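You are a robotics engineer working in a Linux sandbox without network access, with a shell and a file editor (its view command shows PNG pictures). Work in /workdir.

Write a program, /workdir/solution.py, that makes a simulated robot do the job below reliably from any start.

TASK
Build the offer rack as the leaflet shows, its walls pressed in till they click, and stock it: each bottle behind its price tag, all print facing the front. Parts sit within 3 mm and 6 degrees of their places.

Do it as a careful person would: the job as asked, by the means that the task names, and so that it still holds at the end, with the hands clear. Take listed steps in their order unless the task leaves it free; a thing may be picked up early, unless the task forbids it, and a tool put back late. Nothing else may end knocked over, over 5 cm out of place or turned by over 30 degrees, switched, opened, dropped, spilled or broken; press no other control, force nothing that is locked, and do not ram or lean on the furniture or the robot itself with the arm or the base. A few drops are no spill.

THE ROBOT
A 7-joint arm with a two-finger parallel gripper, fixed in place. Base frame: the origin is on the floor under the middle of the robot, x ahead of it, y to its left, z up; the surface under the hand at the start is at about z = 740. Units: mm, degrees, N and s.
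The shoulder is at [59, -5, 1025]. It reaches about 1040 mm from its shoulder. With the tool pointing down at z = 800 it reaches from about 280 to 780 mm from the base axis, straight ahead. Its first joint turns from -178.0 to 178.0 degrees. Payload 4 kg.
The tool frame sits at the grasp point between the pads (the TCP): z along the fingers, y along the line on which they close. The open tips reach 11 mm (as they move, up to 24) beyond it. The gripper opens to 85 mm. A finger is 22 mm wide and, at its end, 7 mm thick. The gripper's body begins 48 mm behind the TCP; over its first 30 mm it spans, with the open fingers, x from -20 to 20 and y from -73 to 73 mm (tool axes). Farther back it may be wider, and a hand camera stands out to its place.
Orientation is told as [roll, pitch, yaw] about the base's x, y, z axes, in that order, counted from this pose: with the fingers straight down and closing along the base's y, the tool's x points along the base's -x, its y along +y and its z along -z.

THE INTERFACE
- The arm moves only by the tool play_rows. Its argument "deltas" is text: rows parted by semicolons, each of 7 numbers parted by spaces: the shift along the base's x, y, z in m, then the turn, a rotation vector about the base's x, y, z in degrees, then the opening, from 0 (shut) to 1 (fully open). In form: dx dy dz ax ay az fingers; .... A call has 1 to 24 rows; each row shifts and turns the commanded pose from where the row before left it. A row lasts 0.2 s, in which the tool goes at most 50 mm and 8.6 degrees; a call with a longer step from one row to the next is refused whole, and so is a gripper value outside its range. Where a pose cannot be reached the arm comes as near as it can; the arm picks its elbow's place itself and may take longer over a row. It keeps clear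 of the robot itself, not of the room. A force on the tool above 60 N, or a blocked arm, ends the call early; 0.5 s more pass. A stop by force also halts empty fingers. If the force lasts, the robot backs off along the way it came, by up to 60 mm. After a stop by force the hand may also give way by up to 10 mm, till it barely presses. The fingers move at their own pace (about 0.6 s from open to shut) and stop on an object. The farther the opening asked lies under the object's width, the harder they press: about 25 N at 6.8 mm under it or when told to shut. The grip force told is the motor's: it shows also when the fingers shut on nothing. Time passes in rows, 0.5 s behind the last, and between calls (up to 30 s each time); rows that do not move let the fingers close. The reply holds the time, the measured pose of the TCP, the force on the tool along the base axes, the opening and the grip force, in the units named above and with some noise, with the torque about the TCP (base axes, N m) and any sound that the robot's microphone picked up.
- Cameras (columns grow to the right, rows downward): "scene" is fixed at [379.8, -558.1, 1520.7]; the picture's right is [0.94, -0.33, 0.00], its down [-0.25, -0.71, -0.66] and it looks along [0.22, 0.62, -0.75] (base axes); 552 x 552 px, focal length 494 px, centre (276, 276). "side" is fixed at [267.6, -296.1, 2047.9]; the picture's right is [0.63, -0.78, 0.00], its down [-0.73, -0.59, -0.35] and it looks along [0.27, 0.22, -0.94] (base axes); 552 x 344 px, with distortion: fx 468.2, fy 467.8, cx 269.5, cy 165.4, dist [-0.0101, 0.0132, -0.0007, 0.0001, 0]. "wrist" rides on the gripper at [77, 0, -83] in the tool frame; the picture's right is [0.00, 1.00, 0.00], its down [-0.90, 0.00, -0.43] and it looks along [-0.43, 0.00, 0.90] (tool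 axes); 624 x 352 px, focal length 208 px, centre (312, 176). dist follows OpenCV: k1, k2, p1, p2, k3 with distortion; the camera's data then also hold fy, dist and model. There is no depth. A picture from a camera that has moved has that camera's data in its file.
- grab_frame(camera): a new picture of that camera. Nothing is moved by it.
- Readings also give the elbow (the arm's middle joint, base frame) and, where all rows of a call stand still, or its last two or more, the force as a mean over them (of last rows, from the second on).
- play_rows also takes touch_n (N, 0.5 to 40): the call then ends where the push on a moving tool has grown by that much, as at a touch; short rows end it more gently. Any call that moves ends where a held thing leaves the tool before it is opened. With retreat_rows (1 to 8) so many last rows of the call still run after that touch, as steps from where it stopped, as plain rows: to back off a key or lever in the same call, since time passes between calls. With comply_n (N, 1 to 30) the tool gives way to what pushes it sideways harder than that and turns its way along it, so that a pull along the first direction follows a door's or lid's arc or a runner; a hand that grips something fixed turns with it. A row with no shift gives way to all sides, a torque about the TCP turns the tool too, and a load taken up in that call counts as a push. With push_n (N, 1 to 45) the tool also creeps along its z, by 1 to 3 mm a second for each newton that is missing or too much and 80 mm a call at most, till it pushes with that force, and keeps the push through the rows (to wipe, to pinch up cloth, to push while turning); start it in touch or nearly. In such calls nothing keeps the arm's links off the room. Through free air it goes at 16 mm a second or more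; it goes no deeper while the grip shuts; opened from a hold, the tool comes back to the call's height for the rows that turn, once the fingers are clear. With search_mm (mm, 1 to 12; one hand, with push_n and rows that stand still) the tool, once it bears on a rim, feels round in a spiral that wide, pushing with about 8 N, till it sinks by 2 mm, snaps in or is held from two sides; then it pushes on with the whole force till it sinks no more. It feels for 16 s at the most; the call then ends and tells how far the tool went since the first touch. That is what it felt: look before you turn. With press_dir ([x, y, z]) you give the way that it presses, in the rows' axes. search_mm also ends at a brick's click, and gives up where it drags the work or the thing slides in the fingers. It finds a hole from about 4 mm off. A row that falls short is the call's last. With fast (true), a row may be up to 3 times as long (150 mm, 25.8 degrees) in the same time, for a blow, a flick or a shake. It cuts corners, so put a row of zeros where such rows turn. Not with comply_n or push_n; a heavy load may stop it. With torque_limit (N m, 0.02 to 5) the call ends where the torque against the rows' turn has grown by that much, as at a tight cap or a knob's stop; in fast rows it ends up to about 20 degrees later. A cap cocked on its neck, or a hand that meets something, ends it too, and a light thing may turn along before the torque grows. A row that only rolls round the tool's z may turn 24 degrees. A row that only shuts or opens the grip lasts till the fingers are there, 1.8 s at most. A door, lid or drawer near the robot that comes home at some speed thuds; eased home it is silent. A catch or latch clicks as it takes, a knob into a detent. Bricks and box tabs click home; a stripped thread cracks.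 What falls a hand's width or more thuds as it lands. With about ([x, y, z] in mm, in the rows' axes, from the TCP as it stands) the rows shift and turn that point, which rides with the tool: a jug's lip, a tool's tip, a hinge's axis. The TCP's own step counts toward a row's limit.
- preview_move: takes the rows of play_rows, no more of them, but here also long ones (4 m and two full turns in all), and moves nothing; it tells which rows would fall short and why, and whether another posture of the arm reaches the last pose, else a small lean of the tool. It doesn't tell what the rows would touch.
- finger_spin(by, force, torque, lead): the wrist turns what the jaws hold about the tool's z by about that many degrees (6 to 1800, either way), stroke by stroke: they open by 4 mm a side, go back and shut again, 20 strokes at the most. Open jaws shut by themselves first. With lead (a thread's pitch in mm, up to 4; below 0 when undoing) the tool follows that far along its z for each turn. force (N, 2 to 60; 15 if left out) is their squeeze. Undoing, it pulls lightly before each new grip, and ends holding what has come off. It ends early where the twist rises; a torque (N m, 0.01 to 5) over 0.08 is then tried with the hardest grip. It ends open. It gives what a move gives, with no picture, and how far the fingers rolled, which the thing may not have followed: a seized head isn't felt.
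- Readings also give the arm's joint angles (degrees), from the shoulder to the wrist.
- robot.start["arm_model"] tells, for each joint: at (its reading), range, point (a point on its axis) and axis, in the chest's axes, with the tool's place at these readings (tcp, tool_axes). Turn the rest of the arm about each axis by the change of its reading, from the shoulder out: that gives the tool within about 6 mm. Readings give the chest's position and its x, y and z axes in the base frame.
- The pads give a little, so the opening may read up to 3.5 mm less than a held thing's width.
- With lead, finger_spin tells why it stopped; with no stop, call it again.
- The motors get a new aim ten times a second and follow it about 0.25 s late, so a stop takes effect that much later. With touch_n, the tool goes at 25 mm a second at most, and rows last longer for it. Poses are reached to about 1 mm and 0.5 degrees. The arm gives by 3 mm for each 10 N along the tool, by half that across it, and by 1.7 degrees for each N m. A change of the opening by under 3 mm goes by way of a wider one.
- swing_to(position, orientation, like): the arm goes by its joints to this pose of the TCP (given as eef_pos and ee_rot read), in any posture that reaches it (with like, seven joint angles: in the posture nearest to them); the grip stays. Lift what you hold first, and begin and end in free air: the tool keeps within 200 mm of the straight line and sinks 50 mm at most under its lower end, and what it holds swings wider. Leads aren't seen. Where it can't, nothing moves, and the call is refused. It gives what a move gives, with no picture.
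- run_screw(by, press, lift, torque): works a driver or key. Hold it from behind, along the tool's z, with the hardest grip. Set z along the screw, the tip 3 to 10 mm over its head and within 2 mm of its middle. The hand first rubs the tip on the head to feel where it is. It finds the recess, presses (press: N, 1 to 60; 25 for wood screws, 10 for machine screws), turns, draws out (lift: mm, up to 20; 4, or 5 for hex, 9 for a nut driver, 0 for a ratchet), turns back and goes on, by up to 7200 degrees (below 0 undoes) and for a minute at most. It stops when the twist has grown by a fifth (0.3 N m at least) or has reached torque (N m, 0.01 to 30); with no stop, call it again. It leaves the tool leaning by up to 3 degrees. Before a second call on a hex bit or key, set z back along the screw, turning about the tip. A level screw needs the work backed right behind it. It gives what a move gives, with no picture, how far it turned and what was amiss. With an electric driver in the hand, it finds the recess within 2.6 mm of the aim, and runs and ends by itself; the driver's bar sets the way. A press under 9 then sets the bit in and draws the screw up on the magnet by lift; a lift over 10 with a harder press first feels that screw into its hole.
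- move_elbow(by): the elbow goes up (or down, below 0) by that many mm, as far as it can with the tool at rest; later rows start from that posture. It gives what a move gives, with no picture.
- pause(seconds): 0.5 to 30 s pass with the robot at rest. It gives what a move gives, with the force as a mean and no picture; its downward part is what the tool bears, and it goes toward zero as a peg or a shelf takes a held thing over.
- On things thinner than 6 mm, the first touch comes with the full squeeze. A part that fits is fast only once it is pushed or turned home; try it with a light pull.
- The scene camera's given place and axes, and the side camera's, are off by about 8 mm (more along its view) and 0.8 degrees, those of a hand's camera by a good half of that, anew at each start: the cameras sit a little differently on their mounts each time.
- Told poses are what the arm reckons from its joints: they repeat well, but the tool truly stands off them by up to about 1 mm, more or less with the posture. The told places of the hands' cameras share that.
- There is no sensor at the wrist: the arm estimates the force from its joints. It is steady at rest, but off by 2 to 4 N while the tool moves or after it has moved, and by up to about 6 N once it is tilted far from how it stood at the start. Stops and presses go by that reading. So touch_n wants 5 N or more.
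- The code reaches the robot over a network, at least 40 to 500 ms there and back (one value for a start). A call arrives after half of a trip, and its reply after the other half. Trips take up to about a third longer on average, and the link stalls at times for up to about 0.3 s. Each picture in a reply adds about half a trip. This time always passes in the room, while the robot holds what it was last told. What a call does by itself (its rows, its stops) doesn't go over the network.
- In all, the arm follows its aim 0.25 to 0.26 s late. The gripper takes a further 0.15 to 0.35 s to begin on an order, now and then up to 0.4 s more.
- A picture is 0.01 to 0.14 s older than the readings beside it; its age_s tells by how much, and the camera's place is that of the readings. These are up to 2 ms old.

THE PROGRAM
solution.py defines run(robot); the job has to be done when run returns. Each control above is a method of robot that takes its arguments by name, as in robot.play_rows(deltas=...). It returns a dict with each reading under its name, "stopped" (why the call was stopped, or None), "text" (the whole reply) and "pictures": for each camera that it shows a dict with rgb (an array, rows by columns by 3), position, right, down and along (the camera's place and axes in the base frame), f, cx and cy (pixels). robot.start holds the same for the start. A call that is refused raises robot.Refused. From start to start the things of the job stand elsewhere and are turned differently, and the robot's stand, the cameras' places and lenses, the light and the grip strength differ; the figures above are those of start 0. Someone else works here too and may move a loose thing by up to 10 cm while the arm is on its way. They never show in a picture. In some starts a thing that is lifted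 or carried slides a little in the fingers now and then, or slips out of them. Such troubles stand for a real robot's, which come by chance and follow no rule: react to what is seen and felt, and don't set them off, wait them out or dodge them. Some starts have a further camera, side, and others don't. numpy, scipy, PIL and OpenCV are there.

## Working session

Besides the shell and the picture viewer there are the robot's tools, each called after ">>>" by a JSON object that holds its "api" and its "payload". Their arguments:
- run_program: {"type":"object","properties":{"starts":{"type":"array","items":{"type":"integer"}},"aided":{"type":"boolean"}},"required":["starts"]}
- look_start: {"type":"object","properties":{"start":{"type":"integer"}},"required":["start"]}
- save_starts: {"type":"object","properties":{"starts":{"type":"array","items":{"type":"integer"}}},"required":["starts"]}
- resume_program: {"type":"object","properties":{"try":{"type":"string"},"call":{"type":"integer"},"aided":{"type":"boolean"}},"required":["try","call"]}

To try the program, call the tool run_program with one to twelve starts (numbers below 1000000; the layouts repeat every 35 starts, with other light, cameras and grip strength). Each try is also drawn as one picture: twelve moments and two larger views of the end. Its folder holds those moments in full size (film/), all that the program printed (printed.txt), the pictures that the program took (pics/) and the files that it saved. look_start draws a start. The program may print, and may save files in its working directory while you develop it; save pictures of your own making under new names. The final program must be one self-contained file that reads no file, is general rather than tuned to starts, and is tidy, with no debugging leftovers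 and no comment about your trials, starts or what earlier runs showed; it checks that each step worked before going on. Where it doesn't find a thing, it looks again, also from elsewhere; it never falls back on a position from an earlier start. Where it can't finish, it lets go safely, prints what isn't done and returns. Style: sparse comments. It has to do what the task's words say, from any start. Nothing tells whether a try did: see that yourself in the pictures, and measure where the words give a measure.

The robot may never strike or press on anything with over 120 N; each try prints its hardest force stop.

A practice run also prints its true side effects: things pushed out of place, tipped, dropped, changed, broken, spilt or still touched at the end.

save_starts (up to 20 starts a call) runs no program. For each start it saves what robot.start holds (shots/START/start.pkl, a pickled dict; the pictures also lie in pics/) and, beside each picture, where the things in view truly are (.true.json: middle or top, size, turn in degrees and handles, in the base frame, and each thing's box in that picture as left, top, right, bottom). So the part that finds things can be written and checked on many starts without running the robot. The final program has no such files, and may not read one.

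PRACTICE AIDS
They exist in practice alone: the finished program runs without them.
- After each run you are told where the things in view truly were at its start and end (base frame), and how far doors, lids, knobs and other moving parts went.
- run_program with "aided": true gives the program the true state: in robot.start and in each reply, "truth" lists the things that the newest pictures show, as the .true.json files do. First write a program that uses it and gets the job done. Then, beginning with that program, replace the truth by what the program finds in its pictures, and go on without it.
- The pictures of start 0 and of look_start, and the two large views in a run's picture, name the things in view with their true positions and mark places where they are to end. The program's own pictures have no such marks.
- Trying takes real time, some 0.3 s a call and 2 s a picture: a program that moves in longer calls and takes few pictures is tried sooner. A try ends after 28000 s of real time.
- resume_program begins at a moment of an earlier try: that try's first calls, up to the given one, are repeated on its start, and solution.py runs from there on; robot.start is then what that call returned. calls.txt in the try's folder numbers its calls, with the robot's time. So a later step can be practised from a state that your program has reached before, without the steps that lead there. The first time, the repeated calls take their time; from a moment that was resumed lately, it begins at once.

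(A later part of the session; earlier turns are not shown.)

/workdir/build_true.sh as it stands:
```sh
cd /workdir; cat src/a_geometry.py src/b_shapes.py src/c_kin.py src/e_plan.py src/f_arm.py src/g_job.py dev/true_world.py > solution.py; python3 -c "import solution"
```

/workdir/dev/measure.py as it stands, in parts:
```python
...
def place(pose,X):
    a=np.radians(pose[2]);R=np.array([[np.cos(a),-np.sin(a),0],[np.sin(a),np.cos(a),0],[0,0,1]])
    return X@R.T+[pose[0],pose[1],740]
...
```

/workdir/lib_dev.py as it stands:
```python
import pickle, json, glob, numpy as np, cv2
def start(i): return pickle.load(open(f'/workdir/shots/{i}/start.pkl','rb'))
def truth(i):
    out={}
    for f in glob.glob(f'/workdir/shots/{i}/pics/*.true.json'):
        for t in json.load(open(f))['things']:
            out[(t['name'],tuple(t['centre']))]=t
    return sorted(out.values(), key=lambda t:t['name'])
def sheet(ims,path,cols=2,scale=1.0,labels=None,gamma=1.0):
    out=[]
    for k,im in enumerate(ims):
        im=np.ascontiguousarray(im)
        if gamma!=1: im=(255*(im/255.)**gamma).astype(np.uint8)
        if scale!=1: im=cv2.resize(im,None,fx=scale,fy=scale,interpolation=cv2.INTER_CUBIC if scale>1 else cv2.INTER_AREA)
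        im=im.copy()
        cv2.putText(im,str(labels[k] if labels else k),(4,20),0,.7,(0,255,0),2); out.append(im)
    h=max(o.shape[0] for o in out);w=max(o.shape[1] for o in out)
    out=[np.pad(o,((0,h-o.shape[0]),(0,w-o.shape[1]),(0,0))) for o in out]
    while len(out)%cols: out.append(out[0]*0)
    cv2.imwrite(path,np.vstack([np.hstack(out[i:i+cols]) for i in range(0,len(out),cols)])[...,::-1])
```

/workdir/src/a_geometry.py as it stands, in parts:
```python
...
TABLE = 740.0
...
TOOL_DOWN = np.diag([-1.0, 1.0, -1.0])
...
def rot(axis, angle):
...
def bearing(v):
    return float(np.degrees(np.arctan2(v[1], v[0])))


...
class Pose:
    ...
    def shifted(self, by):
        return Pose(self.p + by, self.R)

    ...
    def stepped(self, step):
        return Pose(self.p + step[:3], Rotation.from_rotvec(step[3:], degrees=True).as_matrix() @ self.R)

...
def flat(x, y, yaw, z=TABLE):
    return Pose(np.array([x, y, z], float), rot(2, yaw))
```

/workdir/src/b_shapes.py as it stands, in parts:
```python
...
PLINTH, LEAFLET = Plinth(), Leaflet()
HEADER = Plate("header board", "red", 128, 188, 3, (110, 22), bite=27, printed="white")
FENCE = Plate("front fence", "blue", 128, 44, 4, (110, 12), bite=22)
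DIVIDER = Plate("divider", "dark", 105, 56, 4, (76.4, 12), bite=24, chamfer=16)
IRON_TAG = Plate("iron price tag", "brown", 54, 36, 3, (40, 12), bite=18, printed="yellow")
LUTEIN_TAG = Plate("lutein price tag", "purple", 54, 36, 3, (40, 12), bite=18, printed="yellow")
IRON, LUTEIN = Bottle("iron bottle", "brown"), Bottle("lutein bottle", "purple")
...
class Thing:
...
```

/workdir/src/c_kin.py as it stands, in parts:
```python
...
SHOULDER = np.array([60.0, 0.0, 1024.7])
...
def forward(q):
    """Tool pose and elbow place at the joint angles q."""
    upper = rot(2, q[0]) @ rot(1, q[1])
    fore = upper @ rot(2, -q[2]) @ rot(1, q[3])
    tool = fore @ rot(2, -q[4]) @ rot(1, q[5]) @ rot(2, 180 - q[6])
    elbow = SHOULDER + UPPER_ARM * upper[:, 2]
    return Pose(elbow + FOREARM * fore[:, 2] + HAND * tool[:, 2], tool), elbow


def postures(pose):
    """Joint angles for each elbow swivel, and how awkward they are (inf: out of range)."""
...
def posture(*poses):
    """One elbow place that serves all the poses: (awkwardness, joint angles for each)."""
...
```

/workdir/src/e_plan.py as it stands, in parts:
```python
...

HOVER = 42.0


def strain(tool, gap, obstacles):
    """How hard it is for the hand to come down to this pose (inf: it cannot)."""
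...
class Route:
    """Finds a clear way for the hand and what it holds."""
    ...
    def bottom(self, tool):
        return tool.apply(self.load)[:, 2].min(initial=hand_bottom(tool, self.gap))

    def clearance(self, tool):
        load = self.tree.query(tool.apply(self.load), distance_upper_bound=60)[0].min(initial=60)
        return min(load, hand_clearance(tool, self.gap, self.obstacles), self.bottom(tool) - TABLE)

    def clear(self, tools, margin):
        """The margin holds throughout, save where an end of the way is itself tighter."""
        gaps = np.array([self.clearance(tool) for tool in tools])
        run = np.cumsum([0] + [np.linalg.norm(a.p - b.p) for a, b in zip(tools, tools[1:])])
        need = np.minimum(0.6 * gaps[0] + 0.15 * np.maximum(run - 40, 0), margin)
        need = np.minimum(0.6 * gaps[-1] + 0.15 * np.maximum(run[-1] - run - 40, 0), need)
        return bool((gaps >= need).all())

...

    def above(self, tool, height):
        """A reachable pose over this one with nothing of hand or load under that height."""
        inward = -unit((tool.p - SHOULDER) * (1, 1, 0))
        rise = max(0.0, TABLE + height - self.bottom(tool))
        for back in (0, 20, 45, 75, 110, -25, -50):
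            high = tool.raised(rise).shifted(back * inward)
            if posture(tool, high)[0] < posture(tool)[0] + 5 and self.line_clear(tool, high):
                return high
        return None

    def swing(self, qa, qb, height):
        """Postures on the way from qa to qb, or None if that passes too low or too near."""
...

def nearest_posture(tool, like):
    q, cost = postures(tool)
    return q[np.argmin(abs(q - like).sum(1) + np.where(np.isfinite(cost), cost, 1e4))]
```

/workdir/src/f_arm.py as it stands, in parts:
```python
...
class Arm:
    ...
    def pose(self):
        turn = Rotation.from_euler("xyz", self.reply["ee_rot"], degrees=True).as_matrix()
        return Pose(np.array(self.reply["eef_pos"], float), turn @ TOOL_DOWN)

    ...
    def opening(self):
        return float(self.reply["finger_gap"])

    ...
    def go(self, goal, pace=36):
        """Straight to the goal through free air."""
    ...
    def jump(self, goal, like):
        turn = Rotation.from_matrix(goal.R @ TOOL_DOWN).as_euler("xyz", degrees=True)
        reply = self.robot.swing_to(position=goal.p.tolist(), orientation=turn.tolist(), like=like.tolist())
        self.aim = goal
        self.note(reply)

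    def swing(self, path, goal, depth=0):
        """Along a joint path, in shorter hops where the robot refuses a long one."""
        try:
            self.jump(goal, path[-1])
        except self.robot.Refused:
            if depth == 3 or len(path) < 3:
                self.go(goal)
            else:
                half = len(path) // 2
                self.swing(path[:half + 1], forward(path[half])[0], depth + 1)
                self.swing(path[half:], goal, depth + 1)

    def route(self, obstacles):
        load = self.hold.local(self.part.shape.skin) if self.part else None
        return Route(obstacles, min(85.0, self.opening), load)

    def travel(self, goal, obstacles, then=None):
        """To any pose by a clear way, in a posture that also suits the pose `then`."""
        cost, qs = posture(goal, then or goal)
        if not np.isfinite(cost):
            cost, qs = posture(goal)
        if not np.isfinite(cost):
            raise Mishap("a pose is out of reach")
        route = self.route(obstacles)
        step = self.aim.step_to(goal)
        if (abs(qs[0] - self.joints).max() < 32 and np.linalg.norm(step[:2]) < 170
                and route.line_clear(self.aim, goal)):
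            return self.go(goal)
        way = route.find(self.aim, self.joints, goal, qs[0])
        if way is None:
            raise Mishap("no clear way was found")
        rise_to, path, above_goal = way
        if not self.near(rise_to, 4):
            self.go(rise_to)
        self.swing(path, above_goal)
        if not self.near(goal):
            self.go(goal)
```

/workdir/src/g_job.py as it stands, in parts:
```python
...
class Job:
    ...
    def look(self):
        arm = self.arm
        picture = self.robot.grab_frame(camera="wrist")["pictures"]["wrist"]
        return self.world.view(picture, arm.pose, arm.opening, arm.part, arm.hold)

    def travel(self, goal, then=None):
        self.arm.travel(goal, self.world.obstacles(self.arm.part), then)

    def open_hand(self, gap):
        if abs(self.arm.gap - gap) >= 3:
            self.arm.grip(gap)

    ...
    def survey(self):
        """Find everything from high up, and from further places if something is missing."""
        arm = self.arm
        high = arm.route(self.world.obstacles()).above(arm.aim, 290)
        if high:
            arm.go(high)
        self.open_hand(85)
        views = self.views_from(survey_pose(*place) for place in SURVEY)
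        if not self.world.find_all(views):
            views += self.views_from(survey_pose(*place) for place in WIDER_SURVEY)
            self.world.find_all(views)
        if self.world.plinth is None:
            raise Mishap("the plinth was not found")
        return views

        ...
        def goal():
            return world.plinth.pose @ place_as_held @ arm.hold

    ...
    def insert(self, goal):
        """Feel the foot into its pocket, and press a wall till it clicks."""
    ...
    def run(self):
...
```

```bash
cd /workdir && ls runs/009_start19 runs/009_start19/film; cat runs/009_start19/printed.txt; cut -c1-260 runs/009_start19/log.txt | tail -45
```

```text
runs/009_start19:
calls.txt
film
film.png
log.txt
pics
printed.txt
rec.pkl
solution.py

runs/009_start19/film:
00_0s.png
01_23s.png
02_39s.png
03_67s.png
04_78s.png
05_95s.png
06_108s.png
07_130s.png
08_147s.png
09_184s.png
10_205s.png
11_234s.png
no clear way was found
in hand front fence [ 0.8  0.1 -5.6] tilt 0 yaw 0
the front fence slipped out of the fingers
ERR SystemError("lying [{'name': 'blue front fence', 'centre': [677.0, 188.0, 766.0], 'size': [128.0, 12.0, 44.0], 'yaw': -169.0, 'tilt': 98, 'foot_top_z': [758.0, 775.0]}]") ['run', 'run', 'recover', 'survey', 'find_all']
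seated 1 real 235 cpu 13 pics 37
120.0 play_ still<grip<open_hand<take {} [610.6, 459.5, 866.1] [0.0, -24.2, 87.0] F[-0.1, -0.9, 1.7] g22.1/0.1 q[31, 55, -1, 56, -23, 56, -114]  
120.8 play_ slide<go<travel<travel {} [610.6, 459.6, 880.9] [0.0, -24.2, 87.0] F[-0.2, 0.0, 1.6] g22.1/0.1 q[31, 54, -1, 55, -22, 58, -114]  
123.5 swing swing<travel<travel<take {} [682.4, 491.1, 880.6] [0.0, -24.2, 86.9] F[-0.7, -0.3, 2.0] g22.1/0.1 q[31, 72, 1, 15, -22, 79, -122]  
124.5 play_ slide<go<travel<travel {} [682.8, 490.3, 830.0] [0.1, -24.3, 87.0] F[0.0, -0.2, 2.7] g22.1/0.1 q[30, 73, 1, 23, -22, 71, -118]  
127.4 play_ slide<lower<take<install {'touch_n': 10} [682.7, 490.6, 788.0] [0.1, -24.2, 86.9] F[-0.7, 0.2, 2.3] g22.1/0.1 q[30, 75, 0, 26, -22, 67, -117]  
128.6 play_ still<grip<close_on<take {} [682.8, 490.6, 788.4] [0.0, -24.2, 87.0] F[-0.7, 0.2, 2.8] g10.7/0.2 q[30, 75, 0, 26, -22, 67, -117]  
130.0 play_ still<grip<close_on<take {} [682.7, 490.6, 788.3] [0.0, -24.2, 87.0] F[-0.7, 0.2, 2.2] g2.7/24.4 q[30, 75, 0, 26, -22, 67, -117]  
131.4 play_ slide<rise<close_on<take {} [682.5, 490.7, 830.4] [0.0, -24.2, 86.9] F[0.7, 1.1, 0.8] g2.7/24.4 q[31, 73, 1, 23, -22, 71, -119]  
133.8 play_ slide<go<travel<travel {} [623.3, 444.0, 1063.8] [0.1, -24.1, 86.9] F[0.1, 0.3, 1.2] g2.7/23.2 q[30, 52, 1, 26, -21, 88, -124]  
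139.5 swing swing<travel<travel<stand {} [524.0, -69.5, 1063.5] [0.0, -24.0, 139.9] F[0.5, 0.8, 0.7] g2.7/23.7 q[-15, 39, 0, 52, -11, 111, -27]  
141.5 play_ slide<go<travel<travel {} [569.3, -75.3, 830.9] [0.0, -24.0, 139.9] F[1.2, -0.4, 1.2] g2.7/23.6 q[-14, 56, 1, 62, -11, 84, -22]  
142.5 play_ slide<go<stand<recover {} [569.7, -76.2, 808.0] [0.0, -24.0, 139.9] F[0.1, 0.0, 0.6] g2.7/24.4 q[-14, 58, 1, 63, -11, 82, -22]  
144.3 play_ slide<lower<stand<recover {'touch_n': 6} [569.5, -76.0, 793.5] [0.0, -24.0, 139.9] F[-0.6, 1.8, 2.4] g2.7/24.0 q[-14, 59, 1, 64, -11, 80, -21]  stopped in row 5: the force on the tool changed by as much as was asked; the commanded pos
145.5 play_ still<grip<let_go<stand {} [569.6, -76.0, 793.5] [0.0, -24.0, 139.9] F[-0.6, 1.9, 1.9] g22.1/0.2 q[-14, 59, 1, 64, -11, 80, -21]  
146.9 play_ slide<rise<let_go<stand {} [569.6, -75.9, 835.4] [0.0, -23.9, 139.9] F[0.1, 0.2, 0.4] g22.1/0.1 q[-14, 55, 1, 62, -11, 84, -22]  
148.9 play_ slide<go<survey<recover {} [549.1, -73.5, 1056.3] [0.0, -23.8, 139.9] F[-1.2, -0.1, 0.3] g22.1/0.1 q[-14, 44, 1, 44, -11, 113, -27]  
150.6 play_ still<grip<open_hand<survey {} [549.4, -73.3, 1055.5] [0.0, -23.9, 139.9] F[-1.1, 0.0, 1.3] g85.3/0.1 q[-14, 44, 1, 44, -11, 113, -27]  
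160.0 swing swing<travel<travel<views_from {} [300.6, 334.4, 1059.9] [0.0, -0.2, 19.9] F[1.5, -0.1, 0.8] g85.3/0.0 q[51, 14, -4, 87, 1, 78, 145]  
162.4 swing swing<travel<travel<views_from {} [430.2, 131.4, 1060.1] [0.2, -0.1, -11.1] F[0.8, -0.3, 0.6] g85.3/0.1 q[20, 12, 1, 91, 0, 78, 150]  
165.1 swing swing<travel<travel<views_from {} [437.0, -109.4, 1060.2] [0.2, 0.1, -41.8] F[0.0, 2.2, 1.8] g85.3/0.0 q[-16, 12, 0, 91, 0, 78, 155]  
173.7 swing swing<travel<travel<views_from {} [685.7, -72.3, 1070.0] [-0.1, 12.0, 174.2] F[-0.3, -0.8, 1.8] g85.3/0.0 q[-6, 37, 2, 51, -2, 80, 2]  
176.2 swing swing<travel<travel<views_from {} [655.9, 213.4, 1069.7] [0.3, 12.0, -162.1] F[-0.1, 0.4, 1.2] g85.3/0.0 q[20, 37, -1, 50, 1, 80, -2]  
179.0 swing swing<travel<travel<views_from {} [512.9, 461.1, 1069.9] [0.2, 11.9, -138.3] F[-1.9, -0.3, 2.0] g85.3/0.0 q[46, 40, -1, 46, 2, 83, -4]  
181.1 play_ still<grip<open_hand<take {} [512.9, 461.1, 1069.8] [0.2, 11.9, -137.7] F[-1.0, -0.6, 2.1] g60.5/0.1 q[45, 40, -1, 46, 2, 83, -4]  
184.1 swing swing<travel<travel<views_from {} [608.8, -19.3, 992.7] [0.0, 0.2, 139.9] F[0.7, 0.8, 1.3] g60.5/0.0 q[-2, 35, 0, 67, 0, 78, -38]  
185.5 play_ slide<go<travel<travel {} [609.3, -18.3, 870.3] [0.1, 0.2, 140.0] F[-1.1, -0.1, 2.0] g60.5/0.1 q[-2, 41, 1, 79, 0, 59, -38]  
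187.2 play_ slide<go<travel<travel {} [518.6, -125.5, 871.0] [-0.2, 0.3, 140.0] F[0.1, 1.3, 1.1] g60.5/0.1 q[-15, 33, 1, 96, 0, 51, -24]  
188.6 play_ still<grip<open_hand<take {} [519.0, -125.6, 870.8] [0.0, 0.2, 139.9] F[0.0, 1.1, 0.6] g22.5/0.0 q[-15, 33, 1, 96, 0, 51, -24]  
189.8 play_ slide<go<travel<travel {} [564.3, -72.2, 827.7] [0.2, 0.1, 140.0] F[0.0, 0.2, 1.3] g22.5/0.0 q[-8, 40, 1, 91, -1, 49, -31]  
192.8 play_ slide<lower<take<install {'touch_n': 10} [563.7, -71.8, 785.6] [-0.1, 0.0, 140.0] F[-0.7, 0.9, 2.6] g22.5/0.1 q[-8, 44, 1, 93, -1, 43, -31]  
194.0 play_ still<grip<close_on<take {} [563.8, -71.8, 785.6] [0.0, 0.1, 140.0] F[-0.3, 0.7, 1.8] g11.1/0.1 q[-8, 44, 1, 93, -1, 43, -31]  
195.4 play_ still<grip<close_on<take {} [563.8, -71.8, 785.5] [0.0, 0.1, 140.0] F[-0.1, 0.6, 1.6] g2.7/23.5 q[-8, 44, 1, 93, -1, 43, -31]  
196.8 play_ slide<rise<close_on<take {} [563.6, -72.2, 827.8] [0.0, 0.1, 140.0] F[0.1, 0.5, 0.3] g2.7/23.4 q[-8, 40, 1, 91, -1, 48, -31]  
198.8 play_ slide<go<travel<travel {} [563.8, -71.3, 1020.9] [0.0, 0.0, 140.0] F[0.1, 0.2, 1.0] g2.7/23.5 q[-7, 28, 2, 73, -1, 78, -31]  
201.9 swing swing<travel<travel<put {} [664.1, 252.7, 1020.6] [0.2, 0.0, -168.2] F[-0.5, -0.7, 0.9] g1.7/2.9 q[22, 56, -2, 22, 2, 103, -11] thud 
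203.0 play_ slide<go<travel<travel {} [663.5, 252.5, 974.2] [0.2, -0.5, -168.2] F[0.3, 0.3, -1.6] g0.0/21.5 q[22, 55, -2, 32, 2, 93, -12]  stopped in row 3: the held thing left the tool; the commanded pose is now the measured one
204.2 play_ slide<go<survey<recover {} [644.9, 244.6, 1056.0] [0.2, -0.3, -168.2] F[-0.2, -0.8, -0.8] g0.0/21.2 q[22, 52, -2, 22, 2, 106, -11]  
205.0 play_ slide<go<survey<recover {} [645.8, 245.2, 1054.8] [0.2, -0.3, -168.2] F[-0.6, -0.8, 1.3] g0.0/21.1 q[22, 53, -2, 22, 2, 106, -11]  
206.7 play_ still<grip<open_hand<survey {} [645.8, 245.2, 1054.9] [0.2, -0.3, -168.3] F[-0.5, -0.7, 1.4] g85.3/0.1 q[22, 52, -2, 22, 2, 106, -11]  
215.3 swing swing<travel<travel<views_from {} [301.4, 333.9, 1060.4] [-0.1, -0.2, 20.0] F[0.1, 0.1, 0.5] g85.3/0.0 q[51, 14, -4, 87, 1, 78, 145]  
217.8 swing swing<travel<travel<views_from {} [430.2, 130.8, 1060.1] [0.1, -0.1, -10.8] F[-0.8, -0.2, 0.8] g85.3/0.0 q[20, 12, 1, 91, 0, 78, 150]  
220.6 swing swing<travel<travel<views_from {} [436.5, -109.4, 1060.1] [0.2, -0.1, -42.0] F[0.7, -0.4, 0.9] g85.3/0.1 q[-17, 12, 0, 91, 0, 77, 154]  
229.3 swing swing<travel<travel<views_from {} [685.9, -72.1, 1069.9] [0.0, 12.1, 174.2] F[-1.2, 0.1, 0.6] g85.3/0.1 q[-6, 37, 1, 52, -1, 80, 2]  
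231.6 swing swing<travel<travel<views_from {} [656.2, 213.9, 1069.8] [0.2, 12.0, -162.3] F[0.1, -0.4, 0.2] g85.3/0.2 q[20, 37, 0, 50, 1, 80, -2]  
233.7 swing swing<travel<travel<views_from {} [512.4, 461.9, 1069.6] [0.1, 11.8, -138.0] F[0.2, -0.3, 1.8] g85.3/0.1 q[46, 40, 0, 46, 1, 83, -4]  
```

```bash
cd /workdir && cat dev/study.py; cat runs/009_start24/printed.txt | head; grep -n "" runs/009_start24/log.txt | cut -c1-200 | sed -n '100,125p'; cat shots/19/pics/000_wrist.true.json | head -60
```

```text
import sys,time; sys.path.insert(0,'/workdir')
from lib_dev import *
exec(''.join(open(f'/workdir/src/{n}.py').read() for n in('a_geometry','b_shapes','c_kin','e_plan')))
KIND={'rack plinth':PLINTH,'red header board':HEADER,'blue front fence':FENCE,'grey divider':DIVIDER,'brown price tag':IRON_TAG,'purple price tag':LUTEIN_TAG,'small iron bottle':IRON,'small lutein bottle':LUTEIN}
class W:
    def __init__(s,T):
        s.things=[Thing(KIND[t['name']],flat(*t['centre'][:2],t['yaw']+(90 if 'div' in t['name'] else 0))) for t in T if t['name'] in KIND]
        s.plinth=[t for t in s.things if t.shape is PLINTH][0]
        s.x0=min(t.pose.p[0] for t in s.things)-40
    def obstacles(s,skip): return np.vstack([t.skin for t in s.things if t is not skip])
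    def bare_table(s,m):
        g=np.mgrid[300:900:15,-300:700:15].reshape(2,-1).T
        return g[(g[:,0]>s.x0+m)&(g[:,0]<s.x0+430-m)&(abs(g[:,1]-s.plinth.pose.p[1])<350-m)]
def sim(w):
    out=[]
    for shape,place in STEPS:
        opts=[(plan_move(w,p,place),p) for p in w.things if p.shape is shape and p.place is None]
        m,p=min(opts,key=lambda o:o[0].cost)
        if m.pick is None:
            put=best_move(shape,None,seats(shape,w.plinth.pose,place),None,w.obstacles(p))
            out.append('INFput' if put.pick is None else 'INFpick')
        else:
            k=m.pick;lean=np.linalg.norm((p.pose@k.hold).step_to(k.entry)[3:])
            out.append(f"{m.cost:.0f}/{k.hold.lean:.0f}{'' if m.final else 'R'}"+(f"L{lean:.0f}{'a' if np.allclose(k.entry.p,k.closing.p) else 'b'}" if lean>1 else ''))
        p.place=place;p.pose=w.plinth.pose@place
    return out
if __name__=='__main__':
  for i in range(35):
    t0=time.time();print(i,' '.join(sim(W(truth(i)))),round(time.time()-t0,1),flush=True)
no clear way was found
no clear way was found
no clear way was found
no clear way was found
no clear way was found
seated 4 real 491 cpu 12 pics 84
100:249.6 play_ slide<lower<insert<put {'touch_n': 7} [503.2, 331.1, 809.6] [-0.1, -15.8, 111.1] F[2.4, 0.8, 1.0] g4.0/33.0 q[27, 46, -1, 86, -20, 48, -84] snap stopped in row 5: the force on the tool
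101:250.8 play_ still<grip<let_go<put {} [503.2, 331.1, 809.6] [-0.1, -15.8, 111.1] F[1.9, 1.0, 0.7] g14.1/0.1 q[27, 46, -1, 86, -20, 48, -84]  
102:252.1 play_ slide<rise<let_go<put {} [502.5, 330.1, 852.1] [-0.1, -15.7, 111.1] F[-0.6, 0.5, 0.2] g14.1/0.1 q[28, 42, 0, 84, -19, 53, -85]  
103:253.3 play_ slide<go<travel<travel {} [576.4, 333.9, 891.4] [0.1, -15.7, 111.1] F[-0.4, -0.6, 1.2] g14.1/0.1 q[26, 48, 1, 64, -18, 68, -87]  
104:255.7 swing swing<travel<travel<views_from {} [445.4, 284.2, 891.2] [-0.3, -15.9, 111.2] F[1.0, 1.7, 2.4] g14.1/0.1 q[26, 31, -1, 98, -20, 51, -82]  
105:257.6 play_ still<grip<open_hand<take {} [445.9, 284.2, 891.5] [-0.2, -15.9, 111.2] F[0.3, 1.8, 3.0] g60.0/0.1 q[26, 31, -1, 98, -20, 52, -83]  
106:259.4 play_ slide<go<travel<travel {} [445.3, 284.0, 1036.2] [-0.3, -15.8, 111.2] F[-0.2, 1.0, 1.2] g60.0/0.0 q[27, 22, 1, 83, -17, 74, -90]  
107:270.6 swing swing<travel<travel<views_from {} [445.1, 457.7, 1035.7] [0.2, -16.0, -1.2] F[-0.5, 1.6, 2.0] g60.0/0.1 q[55, 34, -3, 63, 16, 75, 118]  
108:272.2 play_ slide<go<travel<travel {} [445.2, 457.2, 879.6] [0.1, -16.0, -1.2] F[0.0, 1.7, 2.5] g60.0/0.0 q[56, 42, -1, 80, 18, 51, 112]  
109:274.8 swing swing<travel<travel<views_from {} [447.7, 598.0, 879.8] [0.1, -15.9, -1.2] F[-0.3, 0.3, 1.7] g60.0/0.1 q[62, 60, -2, 41, 17, 73, 111]  
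110:276.4 play_ still<grip<open_hand<take {} [447.7, 597.9, 880.0] [0.1, -15.9, -1.3] F[-1.1, 0.2, 1.8] g22.0/0.0 q[62, 60, -2, 41, 17, 73, 111]  
111:277.6 play_ slide<go<travel<travel {} [470.0, 527.5, 841.0] [0.3, -15.9, -1.2] F[-0.1, 0.4, 1.2] g22.0/0.1 q[57, 53, -3, 63, 19, 57, 111]  
112:280.5 play_ slide<lower<take<install {'touch_n': 10} [469.7, 527.0, 798.3] [0.1, -15.9, -1.2] F[1.5, 0.7, 2.3] g22.0/0.1 q[58, 56, 0, 64, 18, 52, 110]  
113:281.5 play_ still<grip<close_on<take {} [469.7, 527.0, 798.3] [0.1, -15.9, -1.2] F[1.6, 0.8, 2.6] g11.2/0.1 q[58, 56, 0, 64, 18, 52, 110]  
114:282.5 play_ still<grip<close_on<take {} [469.7, 527.0, 798.3] [0.1, -15.9, -1.2] F[1.3, 0.5, 2.5] g4.0/32.7 q[58, 56, 0, 64, 18, 52, 110]  
115:283.9 play_ slide<rise<close_on<take {} [470.3, 526.2, 840.9] [0.2, -15.9, -1.2] F[0.2, 0.9, 0.4] g4.0/33.0 q[58, 53, -2, 63, 18, 57, 112]  
116:285.6 play_ slide<go<travel<travel {} [469.7, 527.1, 913.6] [0.1, -15.9, -1.2] F[0.6, 1.8, 0.9] g4.0/33.1 q[57, 49, -3, 57, 17, 66, 114]  
117:290.0 swing swing<travel<travel<stand {} [455.4, 483.7, 913.2] [0.0, -16.0, -79.8] F[1.2, 0.4, 1.9] g4.0/32.9 q[56, 61, 2, 32, 10, 98, 45]  
118:291.2 play_ slide<go<travel<travel {} [455.6, 484.3, 840.5] [0.1, -15.9, -79.8] F[-0.2, 2.8, 0.9] g4.0/32.7 q[56, 64, 1, 40, 10, 88, 43]  
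119:292.3 play_ slide<go<stand<recover {} [455.2, 484.5, 812.3] [0.0, -16.0, -79.8] F[-1.2, 1.1, 1.5] g4.0/33.7 q[56, 65, 1, 41, 10, 85, 42]  
120:294.1 play_ slide<lower<stand<recover {'touch_n': 6} [455.3, 484.3, 798.4] [0.0, -16.0, -79.7] F[0.1, 1.2, 2.7] g4.0/33.2 q[56, 66, 1, 42, 10, 83, 42]  stopped in row 5: the force on the tool chan
121:295.3 play_ still<grip<let_go<stand {} [455.4, 484.3, 798.5] [0.0, -16.0, -79.7] F[-0.3, 1.6, 2.5] g22.0/0.0 q[56, 66, 1, 42, 10, 83, 42]  
122:296.7 play_ slide<rise<let_go<stand {} [455.1, 484.4, 840.2] [0.0, -15.9, -79.7] F[0.6, 1.7, 1.8] g22.0/0.0 q[56, 64, 1, 40, 10, 88, 43]  
123:298.7 play_ slide<go<survey<recover {} [426.4, 449.5, 1056.0] [0.1, -15.9, -79.8] F[0.8, 1.1, 0.8] g22.0/0.1 q[57, 52, 1, 26, 11, 114, 48]  
124:300.2 play_ still<grip<open_hand<survey {} [426.4, 449.2, 1056.2] [0.1, -15.9, -79.8] F[0.6, 1.1, 1.1] g84.7/0.1 q[57, 52, 1, 25, 11, 114, 48]  
125:305.9 swing swing<travel<travel<views_from {} [301.1, 334.1, 1060.0] [-0.1, -0.2, 20.0] F[-0.7, 0.0, 1.5] g84.7/0.0 q[51, 14, -4, 87, 1, 78, 145]  
{"time_s": 0.0, "things": [{"name": "rack plinth", "centre": [712.0, 218.0, 751.0], "size": [152.0, 172.0, 22.0], "yaw": -168.0, "tilt": 0, "foot_top_z": [740.0, 762.0], "box": [231, 200, 316, 264]}, {"name": "brown price tag", "centre": [494.0, -18.0, 758.0], "size": [54.0, 12.0, 36.0], "yaw": -106.0, "tilt": 0, "foot_top_z": [740.0, 776.0], "box": [121, 139, 161, 154]}, {"name": "small iron bottle", "centre": [473.0, 150.0, 782.0], "size": [49.0, 49.0, 85.0], "yaw": 66.0, "tilt": 0, "foot_top_z": [740.0, 825.0], "box": [202, 122, 245, 159]}, {"name": "small iron bottle", "centre": [688.0, -76.0, 782.0], "size": [49.0, 49.0, 85.0], "yaw": 14.0, "tilt": 0, "foot_top_z": [740.0, 825.0], "box": [114, 214, 163, 255]},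 {"name": "purple price tag", "centre": [496.0, 71.0, 758.0], "size": [54.0, 12.0, 36.0], "yaw": -44.0, "tilt": 0, "foot_top_z": [740.0, 776.0], "box": [177, 137, 202, 161]}, {"name": "small lutein bottle", "centre": [599.0, 48.0, 782.0], "size": [49.0, 49.0, 85.0], "yaw": -123.0, "tilt": 0, "foot_top_z": [740.0, 825.0], "box": [162, 181, 207, 221]}, {"name": "small lutein bottle", "centre": [707.0, 53.0, 782.0], "size": [49.0, 49.0, 85.0], "yaw": -93.0, "tilt": 0, "foot_top_z": [740.0, 825.0], "box": [180, 221, 210, 258]}, {"name": "grey divider", "centre": [502.0, 257.0, 768.0], "size": [12.0, 105.0, 56.0], "yaw": -79.0, "tilt": 0, "foot_top_z": [740.0, 796.0], "box": [278, 124, 295, 181]}, {"name": "grey divider", "centre": [621.0, 357.0, 768.0], "size": [12.0, 105.0, 56.0], "yaw": -94.0, "tilt": 0, "foot_top_z": [740.0, 796.0], "box": [330, 182, 340, 230]}, {"name": "grey divider", "centre": [498.0, 496.0, 768.0], "size": [12.0, 105.0, 56.0], "yaw": -64.0, "tilt": 0, "foot_top_z": [740.0, 796.0], "box": [399, 126, 425, 179]}, {"name": "blue front fence", "centre": [683.0, 497.0, 762.0], "size": [128.0, 12.0, 44.0], "yaw": 87.0, "tilt": 0, "foot_top_z": [740.0, 784.0], "box": [366, 220, 427, 237]}, {"name": "red header board", "centre": [771.0, 459.0, 834.0], "size": [128.0, 22.0, 188.0], "yaw": -123.0, "tilt": 0, "foot_top_z": [740.0, 928.0], "box": [352, 238, 402, 327]}]}
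```

View /workdir/runs/009_start19/film.png

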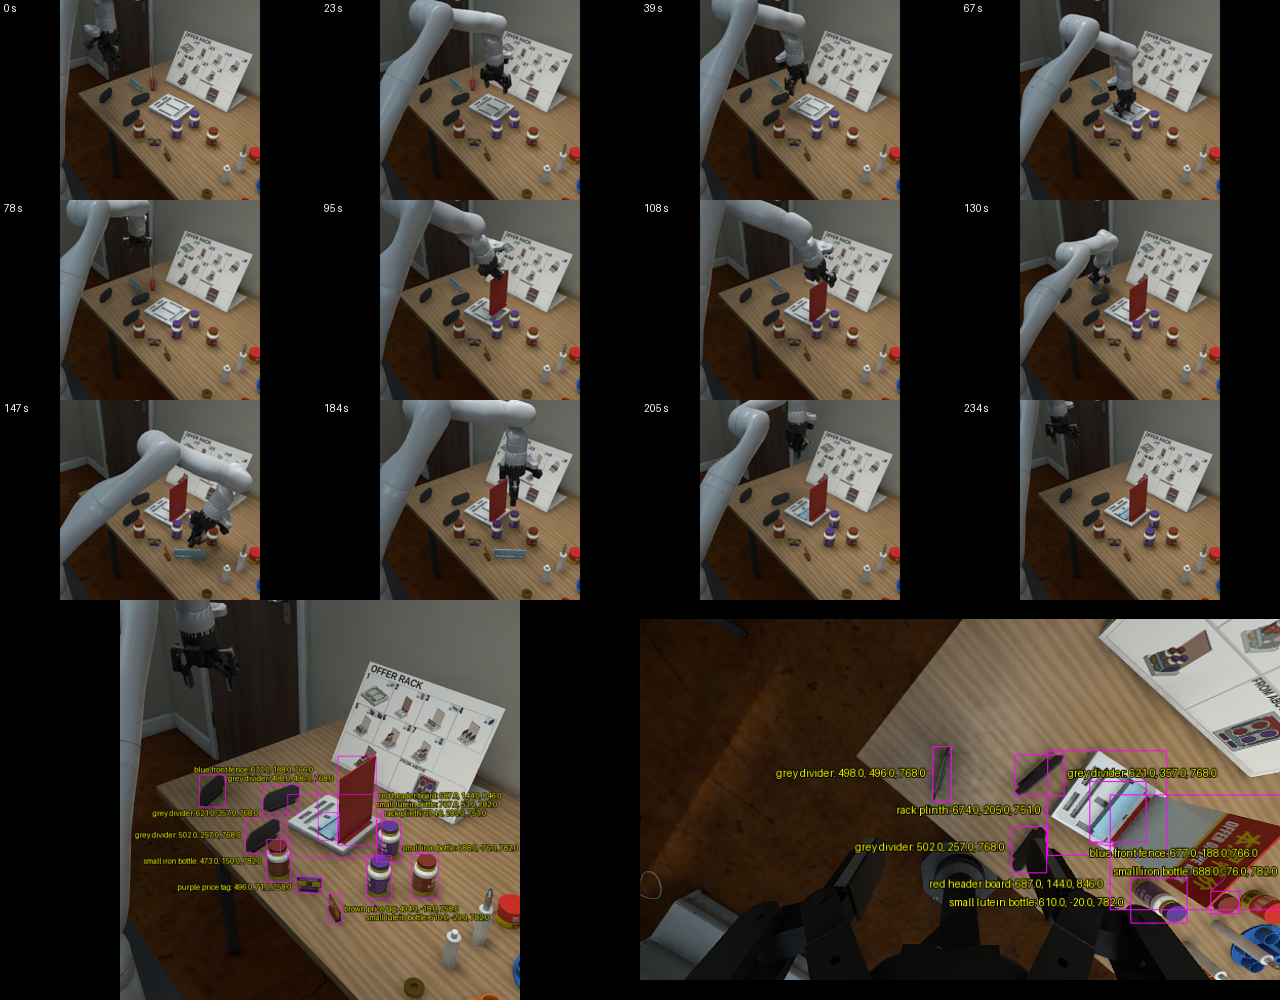

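```bash
cd /workdir && cat > dev/fake.py <<'EOF'
"""Kinematic stand-in: runs Job over the saved layouts without the simulator."""
import sys,time,pickle,traceback; sys.path.insert(0,'/workdir')
import lib_dev
src=''.join(open(f'/workdir/src/{n}.py').read() for n in('a_geometry','b_shapes','c_kin','e_plan','f_arm','g_job'))
exec(src)
KIND={'rack plinth':PLINTH,'red header board':HEADER,'blue front fence':FENCE,'grey divider':DIVIDER,'brown price tag':IRON_TAG,'purple price tag':LUTEIN_TAG,'small iron bottle':IRON,'small lutein bottle':LUTEIN,'leaflet':LEAFLET}
def tpose(t):
    p=flat(*t['centre'][:2],t['yaw']+(90 if 'div' in t['name'] else 0),TABLE)
    return p@flat(0,-96.5,0,0) if t['name']=='leaflet' else p
class World:
    def __init__(s): s.things=[];s.plinth=None
    def load(s,T):
        s.things=[Thing(KIND[t['name']],tpose(t)) for t in T if t['name'] in KIND]
        s.plinth=next(t for t in s.things if t.shape is PLINTH);s.x0=min(t.pose.p[0] for t in s.things)-40;s.y0=s.plinth.pose.p[1]
    @property
    def seated(s): return [t for t in s.things if t.place is not None]
    def part_at(s,place): return next((t for t in s.seated if np.linalg.norm(t.place.p-place.p)<8),None)
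    def obstacles(s,*skip): return np.vstack([np.array([[0,0,0.]])]+[t.skin for t in s.things if t not in skip])
    def bare_table(s,m):
        g=np.mgrid[300:900:12,-300:700:12].reshape(2,-1).T
        return g[(g[:,0]>s.x0+m)&(g[:,0]<s.x0+430-m)&(abs(g[:,1]-s.y0)<350-m)]
    def move_rack(s,p):
        s.plinth.pose=p
        for t in s.seated: t.pose=p@t.place
    def view(s,*a): return None
    def find_all(s,views):
        if not s.things: s.load(s.T)
        return True
    def calibrate(s,views): pass
    def update(s,views,things): return []
    def hold_seen(s,v,part,hold): return hold
class Robot:
    class Refused(Exception): pass
    def __init__(s,st):
        s.start=st;s.q=np.array(st['joint angles'],float);s.pose=Arm(s).pose;s.gap=85;s.t=0;s.pics=0;s.width=0;s.high=[]
    def rep(s):
        return {'eef_pos':s.pose.p,'ee_rot':Rotation.from_matrix(s.pose.R@TOOL_DOWN).as_euler('xyz',degrees=True),'joint angles':s.q,'finger_gap':max(s.gap,s.width),'stopped':None,'force':[0,0,0],'heard':'snap'}
    def play_rows(s,deltas,**k):
        for r in deltas.split(';'):
            v=np.array(r.split(),float);s.pose=s.pose.stepped(np.r_[v[:3]*1000,v[3:6]]);s.gap=v[6]*85;s.t+=.2
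            if not np.isfinite(postures(s.pose)[1].min()): s.bad=getattr(s,'bad',0)+1
            else: s.q=nearest_posture(s.pose,s.q)
        s.t+=.8
        return s.rep()
    def swing_to(s,position,orientation,like):
        s.pose=Pose(np.array(position),Rotation.from_euler('xyz',orientation,degrees=True).as_matrix()@TOOL_DOWN);s.t+=1+abs(np.array(like)-s.q).max()/20;s.q=np.array(like)
        return s.rep()
    def grab_frame(s,camera): s.pics+=1;return {'pictures':{'wrist':None}}
def sim(i,verbose=False):
    r=Robot(lib_dev.start(i));job=Job(r);job.world.T=lib_dev.truth(i)
    oc=job.close_on
    def close_on(part,hold): r.width=part.shape.width;oc(part,hold)
    job.close_on=close_on
    job.set_down=job.insert=lambda goal: job.arm.go(goal)
    oh=job.arm.holding;job.arm.holding=lambda w: True
    og=job.let_go
    def let_go(p,g): r.width=0;og(p,g)
    job.let_go=let_go
    t0=time.time()
    try: job.run()
    except Exception as e: traceback.print_exc()
    return job,r,time.time()-t0
if __name__=='__main__':
    for i in map(int,sys.argv[1:]) if sys.argv[1:] else range(35):
        job,r,dt=sim(i)
        print(i,'seated',len(job.world.seated),'t',round(r.t),'pics',r.pics,'bad',getattr(r,'bad',0),'cpu',round(dt,1),flush=True)
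EOF
python3 - <<'EOF'
import sys; sys.path.insert(0,'/workdir')
from lib_dev import *
print([ (i,[t['centre'] for t in truth(i) if t['name']=='leaflet']) for i in range(35)][:8], [len(truth(i)) for i in range(35)])
EOF
time python3 dev/fake.py 0 19 24
```

```text
[(0, []), (1, []), (2, []), (3, []), (4, []), (5, []), (6, []), (7, [])] [12, 12, 12, 12, 12, 16, 12, 12, 12, 12, 12, 16, 16, 15, 12, 16, 12, 12, 13, 12, 12, 12, 16, 16, 16, 12, 12, 16, 14, 12, 12, 16, 12, 15, 14]
no clear way was found
no clear way was found
no clear way was found
no clear way was found
no clear way was found
0 seated 7 t 498 pics 87 bad 0 cpu 17.7
no clear way was found
no clear way was found
no clear way was found
no clear way was found
no clear way was found
no clear way was found
19 seated 7 t 639 pics 114 bad 0 cpu 24.3
no clear way was found
no clear way was found
no clear way was found
no clear way was found
no clear way was found
24 seated 4 t 504 pics 84 bad 0 cpu 11.4
real	0m54.029s
user	0m48.909s
sys	0m5.161s
```

```bash
cd /workdir && cat > /tmp/dbg.py <<'EOF'
import sys; sys.argv=['x']; 
exec(open('/workdir/dev/fake.py').read().split("if __name__")[0])
print({t['name'] for i in range(35) for t in lib_dev.truth(i)})
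of=Route.find
def find(self,start,qs,goal,qg):
    w=of(self,start,qs,goal,qg)
    if w is None:
        print('start',start.p.round(),qs.round(),'goal',goal.p.round(),qg.round(),'cl',self.clearance(start),self.clearance(goal))
        for h in (115, 150, 190, 235, 275, 320, 370):
            a,b=self.above(start,h),self.above(goal,h)
            s=None
            if a and b:
                qa,qb=nearest_posture(a,qs),nearest_posture(b,qg)
                tools=[forward(q)[0] for q in np.linspace(qa,qb,14)]
                s=[int(self.clearance(t)) for t in tools],int(min(map(self.bottom,tools))-TABLE)
            print(h,a and a.p.round(),b and b.p.round(),s)
        raise SystemError
    return w
Route.find=find
traceback.print_exc=lambda:None
for i in (0,19,24): sim(i)
EOF
python3 /tmp/dbg.py
```

```text
{'purple price tag', 'grey divider', 'short post', 'rack plinth', 'red header board', 'small iron bottle', 'small lutein bottle', 'round offer sign', 'brass bearing', 'leaflet', 'brown price tag', 'blue front fence', 'long post'}
start [741. -19. 883.] [-10.  42. -17.  86.  37.  28. 141.] goal [ 678. -221.  883.] [ -12.   40.   18.   91.  -44.   27. -130.] cl 24.54727030516138 54.21171140954552
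115 [741. -19. 883.] [ 678. -221.  883.] ([24, 22, 28, 41, 28, 21, 21, 24, 23, 15, 14, 22, 36, 54], 85)
150 [741. -19. 911.] [ 678. -221.  911.] ([36, 34, 52, 50, 46, 50, 47, 49, 41, 37, 36, 43, 57, 60], 114)
190 [741. -19. 951.] [ 678. -221.  951.] ([56, 54, 60, 60, 60, 60, 60, 60, 60, 60, 60, 60, 60, 60], 155)
235 [741. -19. 996.] [ 678. -221.  996.] ([60, 60, 60, 60, 60, 60, 60, 60, 60, 60, 60, 60, 60, 60], 201)
275 [ 741.  -19. 1036.] [ 678. -221. 1036.] ([60, 60, 60, 60, 60, 60, 60, 60, 60, 60, 60, 60, 60, 60], 242)
320 [ 741.  -19. 1081.] [ 678. -221. 1081.] ([60, 60, 60, 60, 60, 60, 60, 60, 60, 60, 60, 60, 60, 60], 289)
370 [ 741.  -19. 1131.] [ 678. -221. 1131.] ([60, 60, 60, 60, 60, 60, 60, 60, 60, 60, 60, 60, 60, 60], 341)
start [683. 491. 830.] [  31.   73.    0.   22.  -21.   72. -119.] goal [654. 250. 845.] [ 15.  44. -17.  89.  36.  30. 138.] cl 42.0 35.00755526482583
115 [667. 479. 903.] [654. 250. 903.] ([60, 60, 60, 60, 56, 28, 27, 53, 57, 60, 60, 58, 40, 36], 73)
150 [667. 479. 938.] [654. 250. 938.] ([60, 60, 60, 60, 60, 60, 60, 60, 60, 60, 60, 60, 60, 56], 111)
190 [647. 463. 978.] [654. 250. 978.] ([60, 60, 60, 60, 60, 60, 60, 60, 60, 60, 60, 60, 60, 60], 152)
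235 [ 647.  463. 1023.] [ 654.  250. 1023.] ([60, 60, 60, 60, 60, 60, 60, 60, 60, 60, 60, 60, 60, 60], 202)
275 [ 624.  445. 1063.] [ 654.  250. 1063.] ([60, 60, 60, 60, 60, 60, 60, 60, 60, 60, 60, 60, 60, 60], 239)
320 [ 596.  423. 1108.] [ 654.  250. 1108.] ([60, 60, 60, 60, 60, 60, 60, 60, 60, 60, 60, 60, 60, 60], 282)
370 None [ 654.  250. 1158.] None
start [470. 527. 840.] [ 58.  53.   0.  63.  16.  57. 112.] goal [638. 390. 855.] [ 27.  63.   0.  39. -16.  77. -93.] cl 42.0 22.298259744994063
115 [470. 527. 913.] [638. 390. 913.] ([60, 60, 59, 43, 30, 21, 1, 0, 0, 0, 0, 1, 4, 22], 93)
150 [470. 527. 948.] [638. 390. 948.] ([60, 60, 60, 44, 32, 24, 20, 10, 6, 0, 0, 1, 5, 22], 129)
190 [470. 527. 988.] [638. 390. 988.] ([60, 60, 60, 47, 35, 28, 25, 25, 19, 15, 6, 4, 9, 22], 170)
235 [ 470.  527. 1033.] None None
275 [ 470.  527. 1073.] None None
320 [ 458.  511. 1118.] None None
370 [ 442.  492. 1168.] None None
```

```bash
cd /workdir && python3 - <<'EOF'
s=open('src/e_plan.py').read()
i=s.index("    def above(self, tool, height):"); j=s.index("def nearest_posture")
new='''    def exits(self, tool, like):
        """Places over this pose from which the arm may swing: (cost, pose, joint angles)."""
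        frame, limit = rot(2, bearing(tool.p - SHOULDER)), posture(tool)[0] + 5
        shifts = ((0, 0), (-30, 0), (-70, 0), (-120, 0), (40, 0), (-30, 80), (-30, -80))
        for height, shift in product((115, 150, 190, 235, 280, 330), shifts):
            step = frame @ (*shift, max(0.0, TABLE + height - self.bottom(tool)))
            pose = tool.shifted(step)
            if posture(tool, pose)[0] < limit and (step[2] > 0 or height == 115):
                yield np.linalg.norm(step) + np.hypot(*shift) / 2, pose, nearest_posture(pose, like)

    def swing_clear(self, qa, qb):
        tools = [forward(q)[0] for q in np.linspace(qa, qb, int(abs(qb - qa) @ JOINT_SWEEP / 2.5) + 3)]
        return min(map(self.bottom, tools)) > TABLE + 100 and self.clear(tools, 32)

    def find(self, start, q_start, goal, q_goal):
        """(pose to rise to, joint angles to swing through, pose to come down from), as low as is safe."""
        line_clear = lru_cache(None)(self.line_clear)
        swing_clear = lru_cache(None)(lambda qa, qb: self.swing_clear(np.array(qa), np.array(qb)))
        options = []
        for (cost_a, a, qa), (cost_b, b, qb) in product(self.exits(start, q_start), self.exits(goal, q_goal)):
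            cost = cost_a + cost_b + abs(self.bottom(a) - self.bottom(b))
            hub_a, hub_b = (q_start[0], *DRAWN_IN, q_start[6]), (q_goal[0], *DRAWN_IN, q_goal[6])
            for extra, via in ((0, ()), (330, (hub_b,)), (340, (hub_a,)), (420, (hub_a, hub_b))):
                options.append((cost + extra, a, (tuple(qa), *via, tuple(qb)), b))
        options.sort(key=lambda option: option[0])
        for _, a, path, b in options:
            if swing_clear.cache_info().currsize > 250 and len(path) < 4:
                continue
            if line_clear(start, a) and line_clear(goal, b) and all(map(swing_clear, path, path[1:])):
                return a, np.array(path), b
        return None


'''
s=s[:i]+new+s[j:]
s=s.replace("HOVER = 42.0\n","HOVER = 42.0\nJOINT_SWEEP = np.array([1, 1, 0.7, 0.7, 0.4, 0.4, 0.2])\nDRAWN_IN = (13, 0, 88, 0, 79)\n")
open('src/e_plan.py','w').write(s)
s=open('src/f_arm.py').read()
i=s.index("    def swing(self, path, goal, depth=0):"); j=s.index("    def route(self")
s=s[:i]+'''    def swing(self, qa, qb, goal=None, depth=0):
        """By the joints from qa to qb, in shorter hops where the robot refuses a long one."""
        goal = goal or forward(qb)[0]
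        try:
            self.jump(goal, qb)
        except self.robot.Refused:
            if depth == 3:
                self.go(goal)
            else:
                self.swing(qa, (qa + qb) / 2, None, depth + 1)
                self.swing((qa + qb) / 2, qb, goal, depth + 1)

'''+s[j:]
s=s.replace("""        self.swing(path, above_goal)
""","""        for k in range(1, len(path)):
            self.swing(path[k - 1], path[k], above_goal if k == len(path) - 1 else None)
""")
open('src/f_arm.py','w').write(s)
s=open('src/g_job.py').read()
s=s.replace("""        arm = self.arm
        high = arm.route(self.world.obstacles()).above(arm.aim, 290)
        if high:
            arm.go(high)
        self.open_hand(85)
""","""        self.open_hand(85)
""")
open('src/g_job.py','w').write(s)
EOF
(python3 dev/fake.py $(seq 0 2 34) > /tmp/f0.txt 2>&1 &  OMP_NUM_THREADS=1 python3 dev/fake.py $(seq 1 2 34) > /tmp/f1.txt 2>&1; wait); cat /tmp/f0.txt /tmp/f1.txt
```

```text
Still running in the background as job /tmp/bash_jobs.1000/0dab1175f612 (pid 2168).
```

```bash
cat /tmp/f0.txt /tmp/f1.txt; top -bn1 | head -12
```

```text
0 seated 11 t 538 pics 76 bad 0 cpu 41.7
2 seated 11 t 505 pics 75 bad 0 cpu 41.2
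no clear way was found
no clear way was found
no clear way was found
no clear way was found
no clear way was found
4 seated 9 t 682 pics 113 bad 0 cpu 55.3
6 seated 11 t 451 pics 76 bad 0 cpu 23.8
8 seated 11 t 488 pics 75 bad 0 cpu 41.2
10 seated 11 t 495 pics 76 bad 0 cpu 51.4
12 seated 11 t 531 pics 76 bad 0 cpu 22.1
14 seated 11 t 473 pics 76 bad 0 cpu 31.9
16 seated 11 t 401 pics 76 bad 0 cpu 12.6
18 seated 11 t 500 pics 76 bad 0 cpu 33.9
20 seated 11 t 470 pics 76 bad 0 cpu 16.7
22 seated 11 t 521 pics 76 bad 0 cpu 61.7
24 seated 11 t 521 pics 76 bad 0 cpu 53.4
26 seated 11 t 469 pics 76 bad 0 cpu 13.7
28 seated 11 t 566 pics 84 bad 1 cpu 69.7
1 seated 11 t 497 pics 76 bad 0 cpu 30.3
3 seated 11 t 487 pics 76 bad 0 cpu 48.7
5 seated 11 t 423 pics 76 bad 0 cpu 29.1
7 seated 11 t 471 pics 74 bad 0 cpu 57.7
9 seated 11 t 476 pics 76 bad 0 cpu 33.1
11 seated 11 t 481 pics 76 bad 0 cpu 35.0
13 seated 11 t 478 pics 76 bad 0 cpu 28.0
15 seated 11 t 512 pics 76 bad 0 cpu 48.1
17 seated 11 t 451 pics 76 bad 0 cpu 21.3
19 seated 11 t 517 pics 78 bad 0 cpu 58.4
21 seated 11 t 498 pics 76 bad 0 cpu 60.6
23 seated 11 t 476 pics 76 bad 0 cpu 35.0
25 seated 11 t 432 pics 76 bad 0 cpu 23.5
27 seated 11 t 528 pics 76 bad 0 cpu 53.3
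top - 17:22:56 up  1:58,  0 users,  load average: 2.00, 1.77, 1.01
Tasks: 84 total, 3 running, 81 sleep, 0 d-sleep, 0 stopped, 0 zombie
%Cpu(s): 97.6 us,  2.4 sy,  0.0 ni,  0.0 id,  0.0 wa,  0.0 hi,  0.0 si,  0.0 st 
MiB Mem :   3984.7 total,   3598.5 free,    419.8 used,    180.4 buff/cache     
MiB Swap:      0.0 total,      0.0 free,      0.0 used.   3565.0 avail Mem 

  PID USER      PR  NI    VIRT    RES    SHR S  %CPU  %MEM     TIME+ COMMAND
 2172 agent     20   0  513328 113508  51092 R  97.8   2.8   9:40.72 python3.13
 2175 agent     20   0  431588 113716  51028 R  97.8   2.8   9:42.57 python3.13
    1 root      10 -10   65348  13304  10128 S   0.0   0.3   0:17.20 process_a+
    2 root      20   0       0      0      0 S   0.0   0.0   0:00.00 kthreadd
    3 root      20   0       0      0      0 S   0.0   0.0   0:00.00 pool_work+
```

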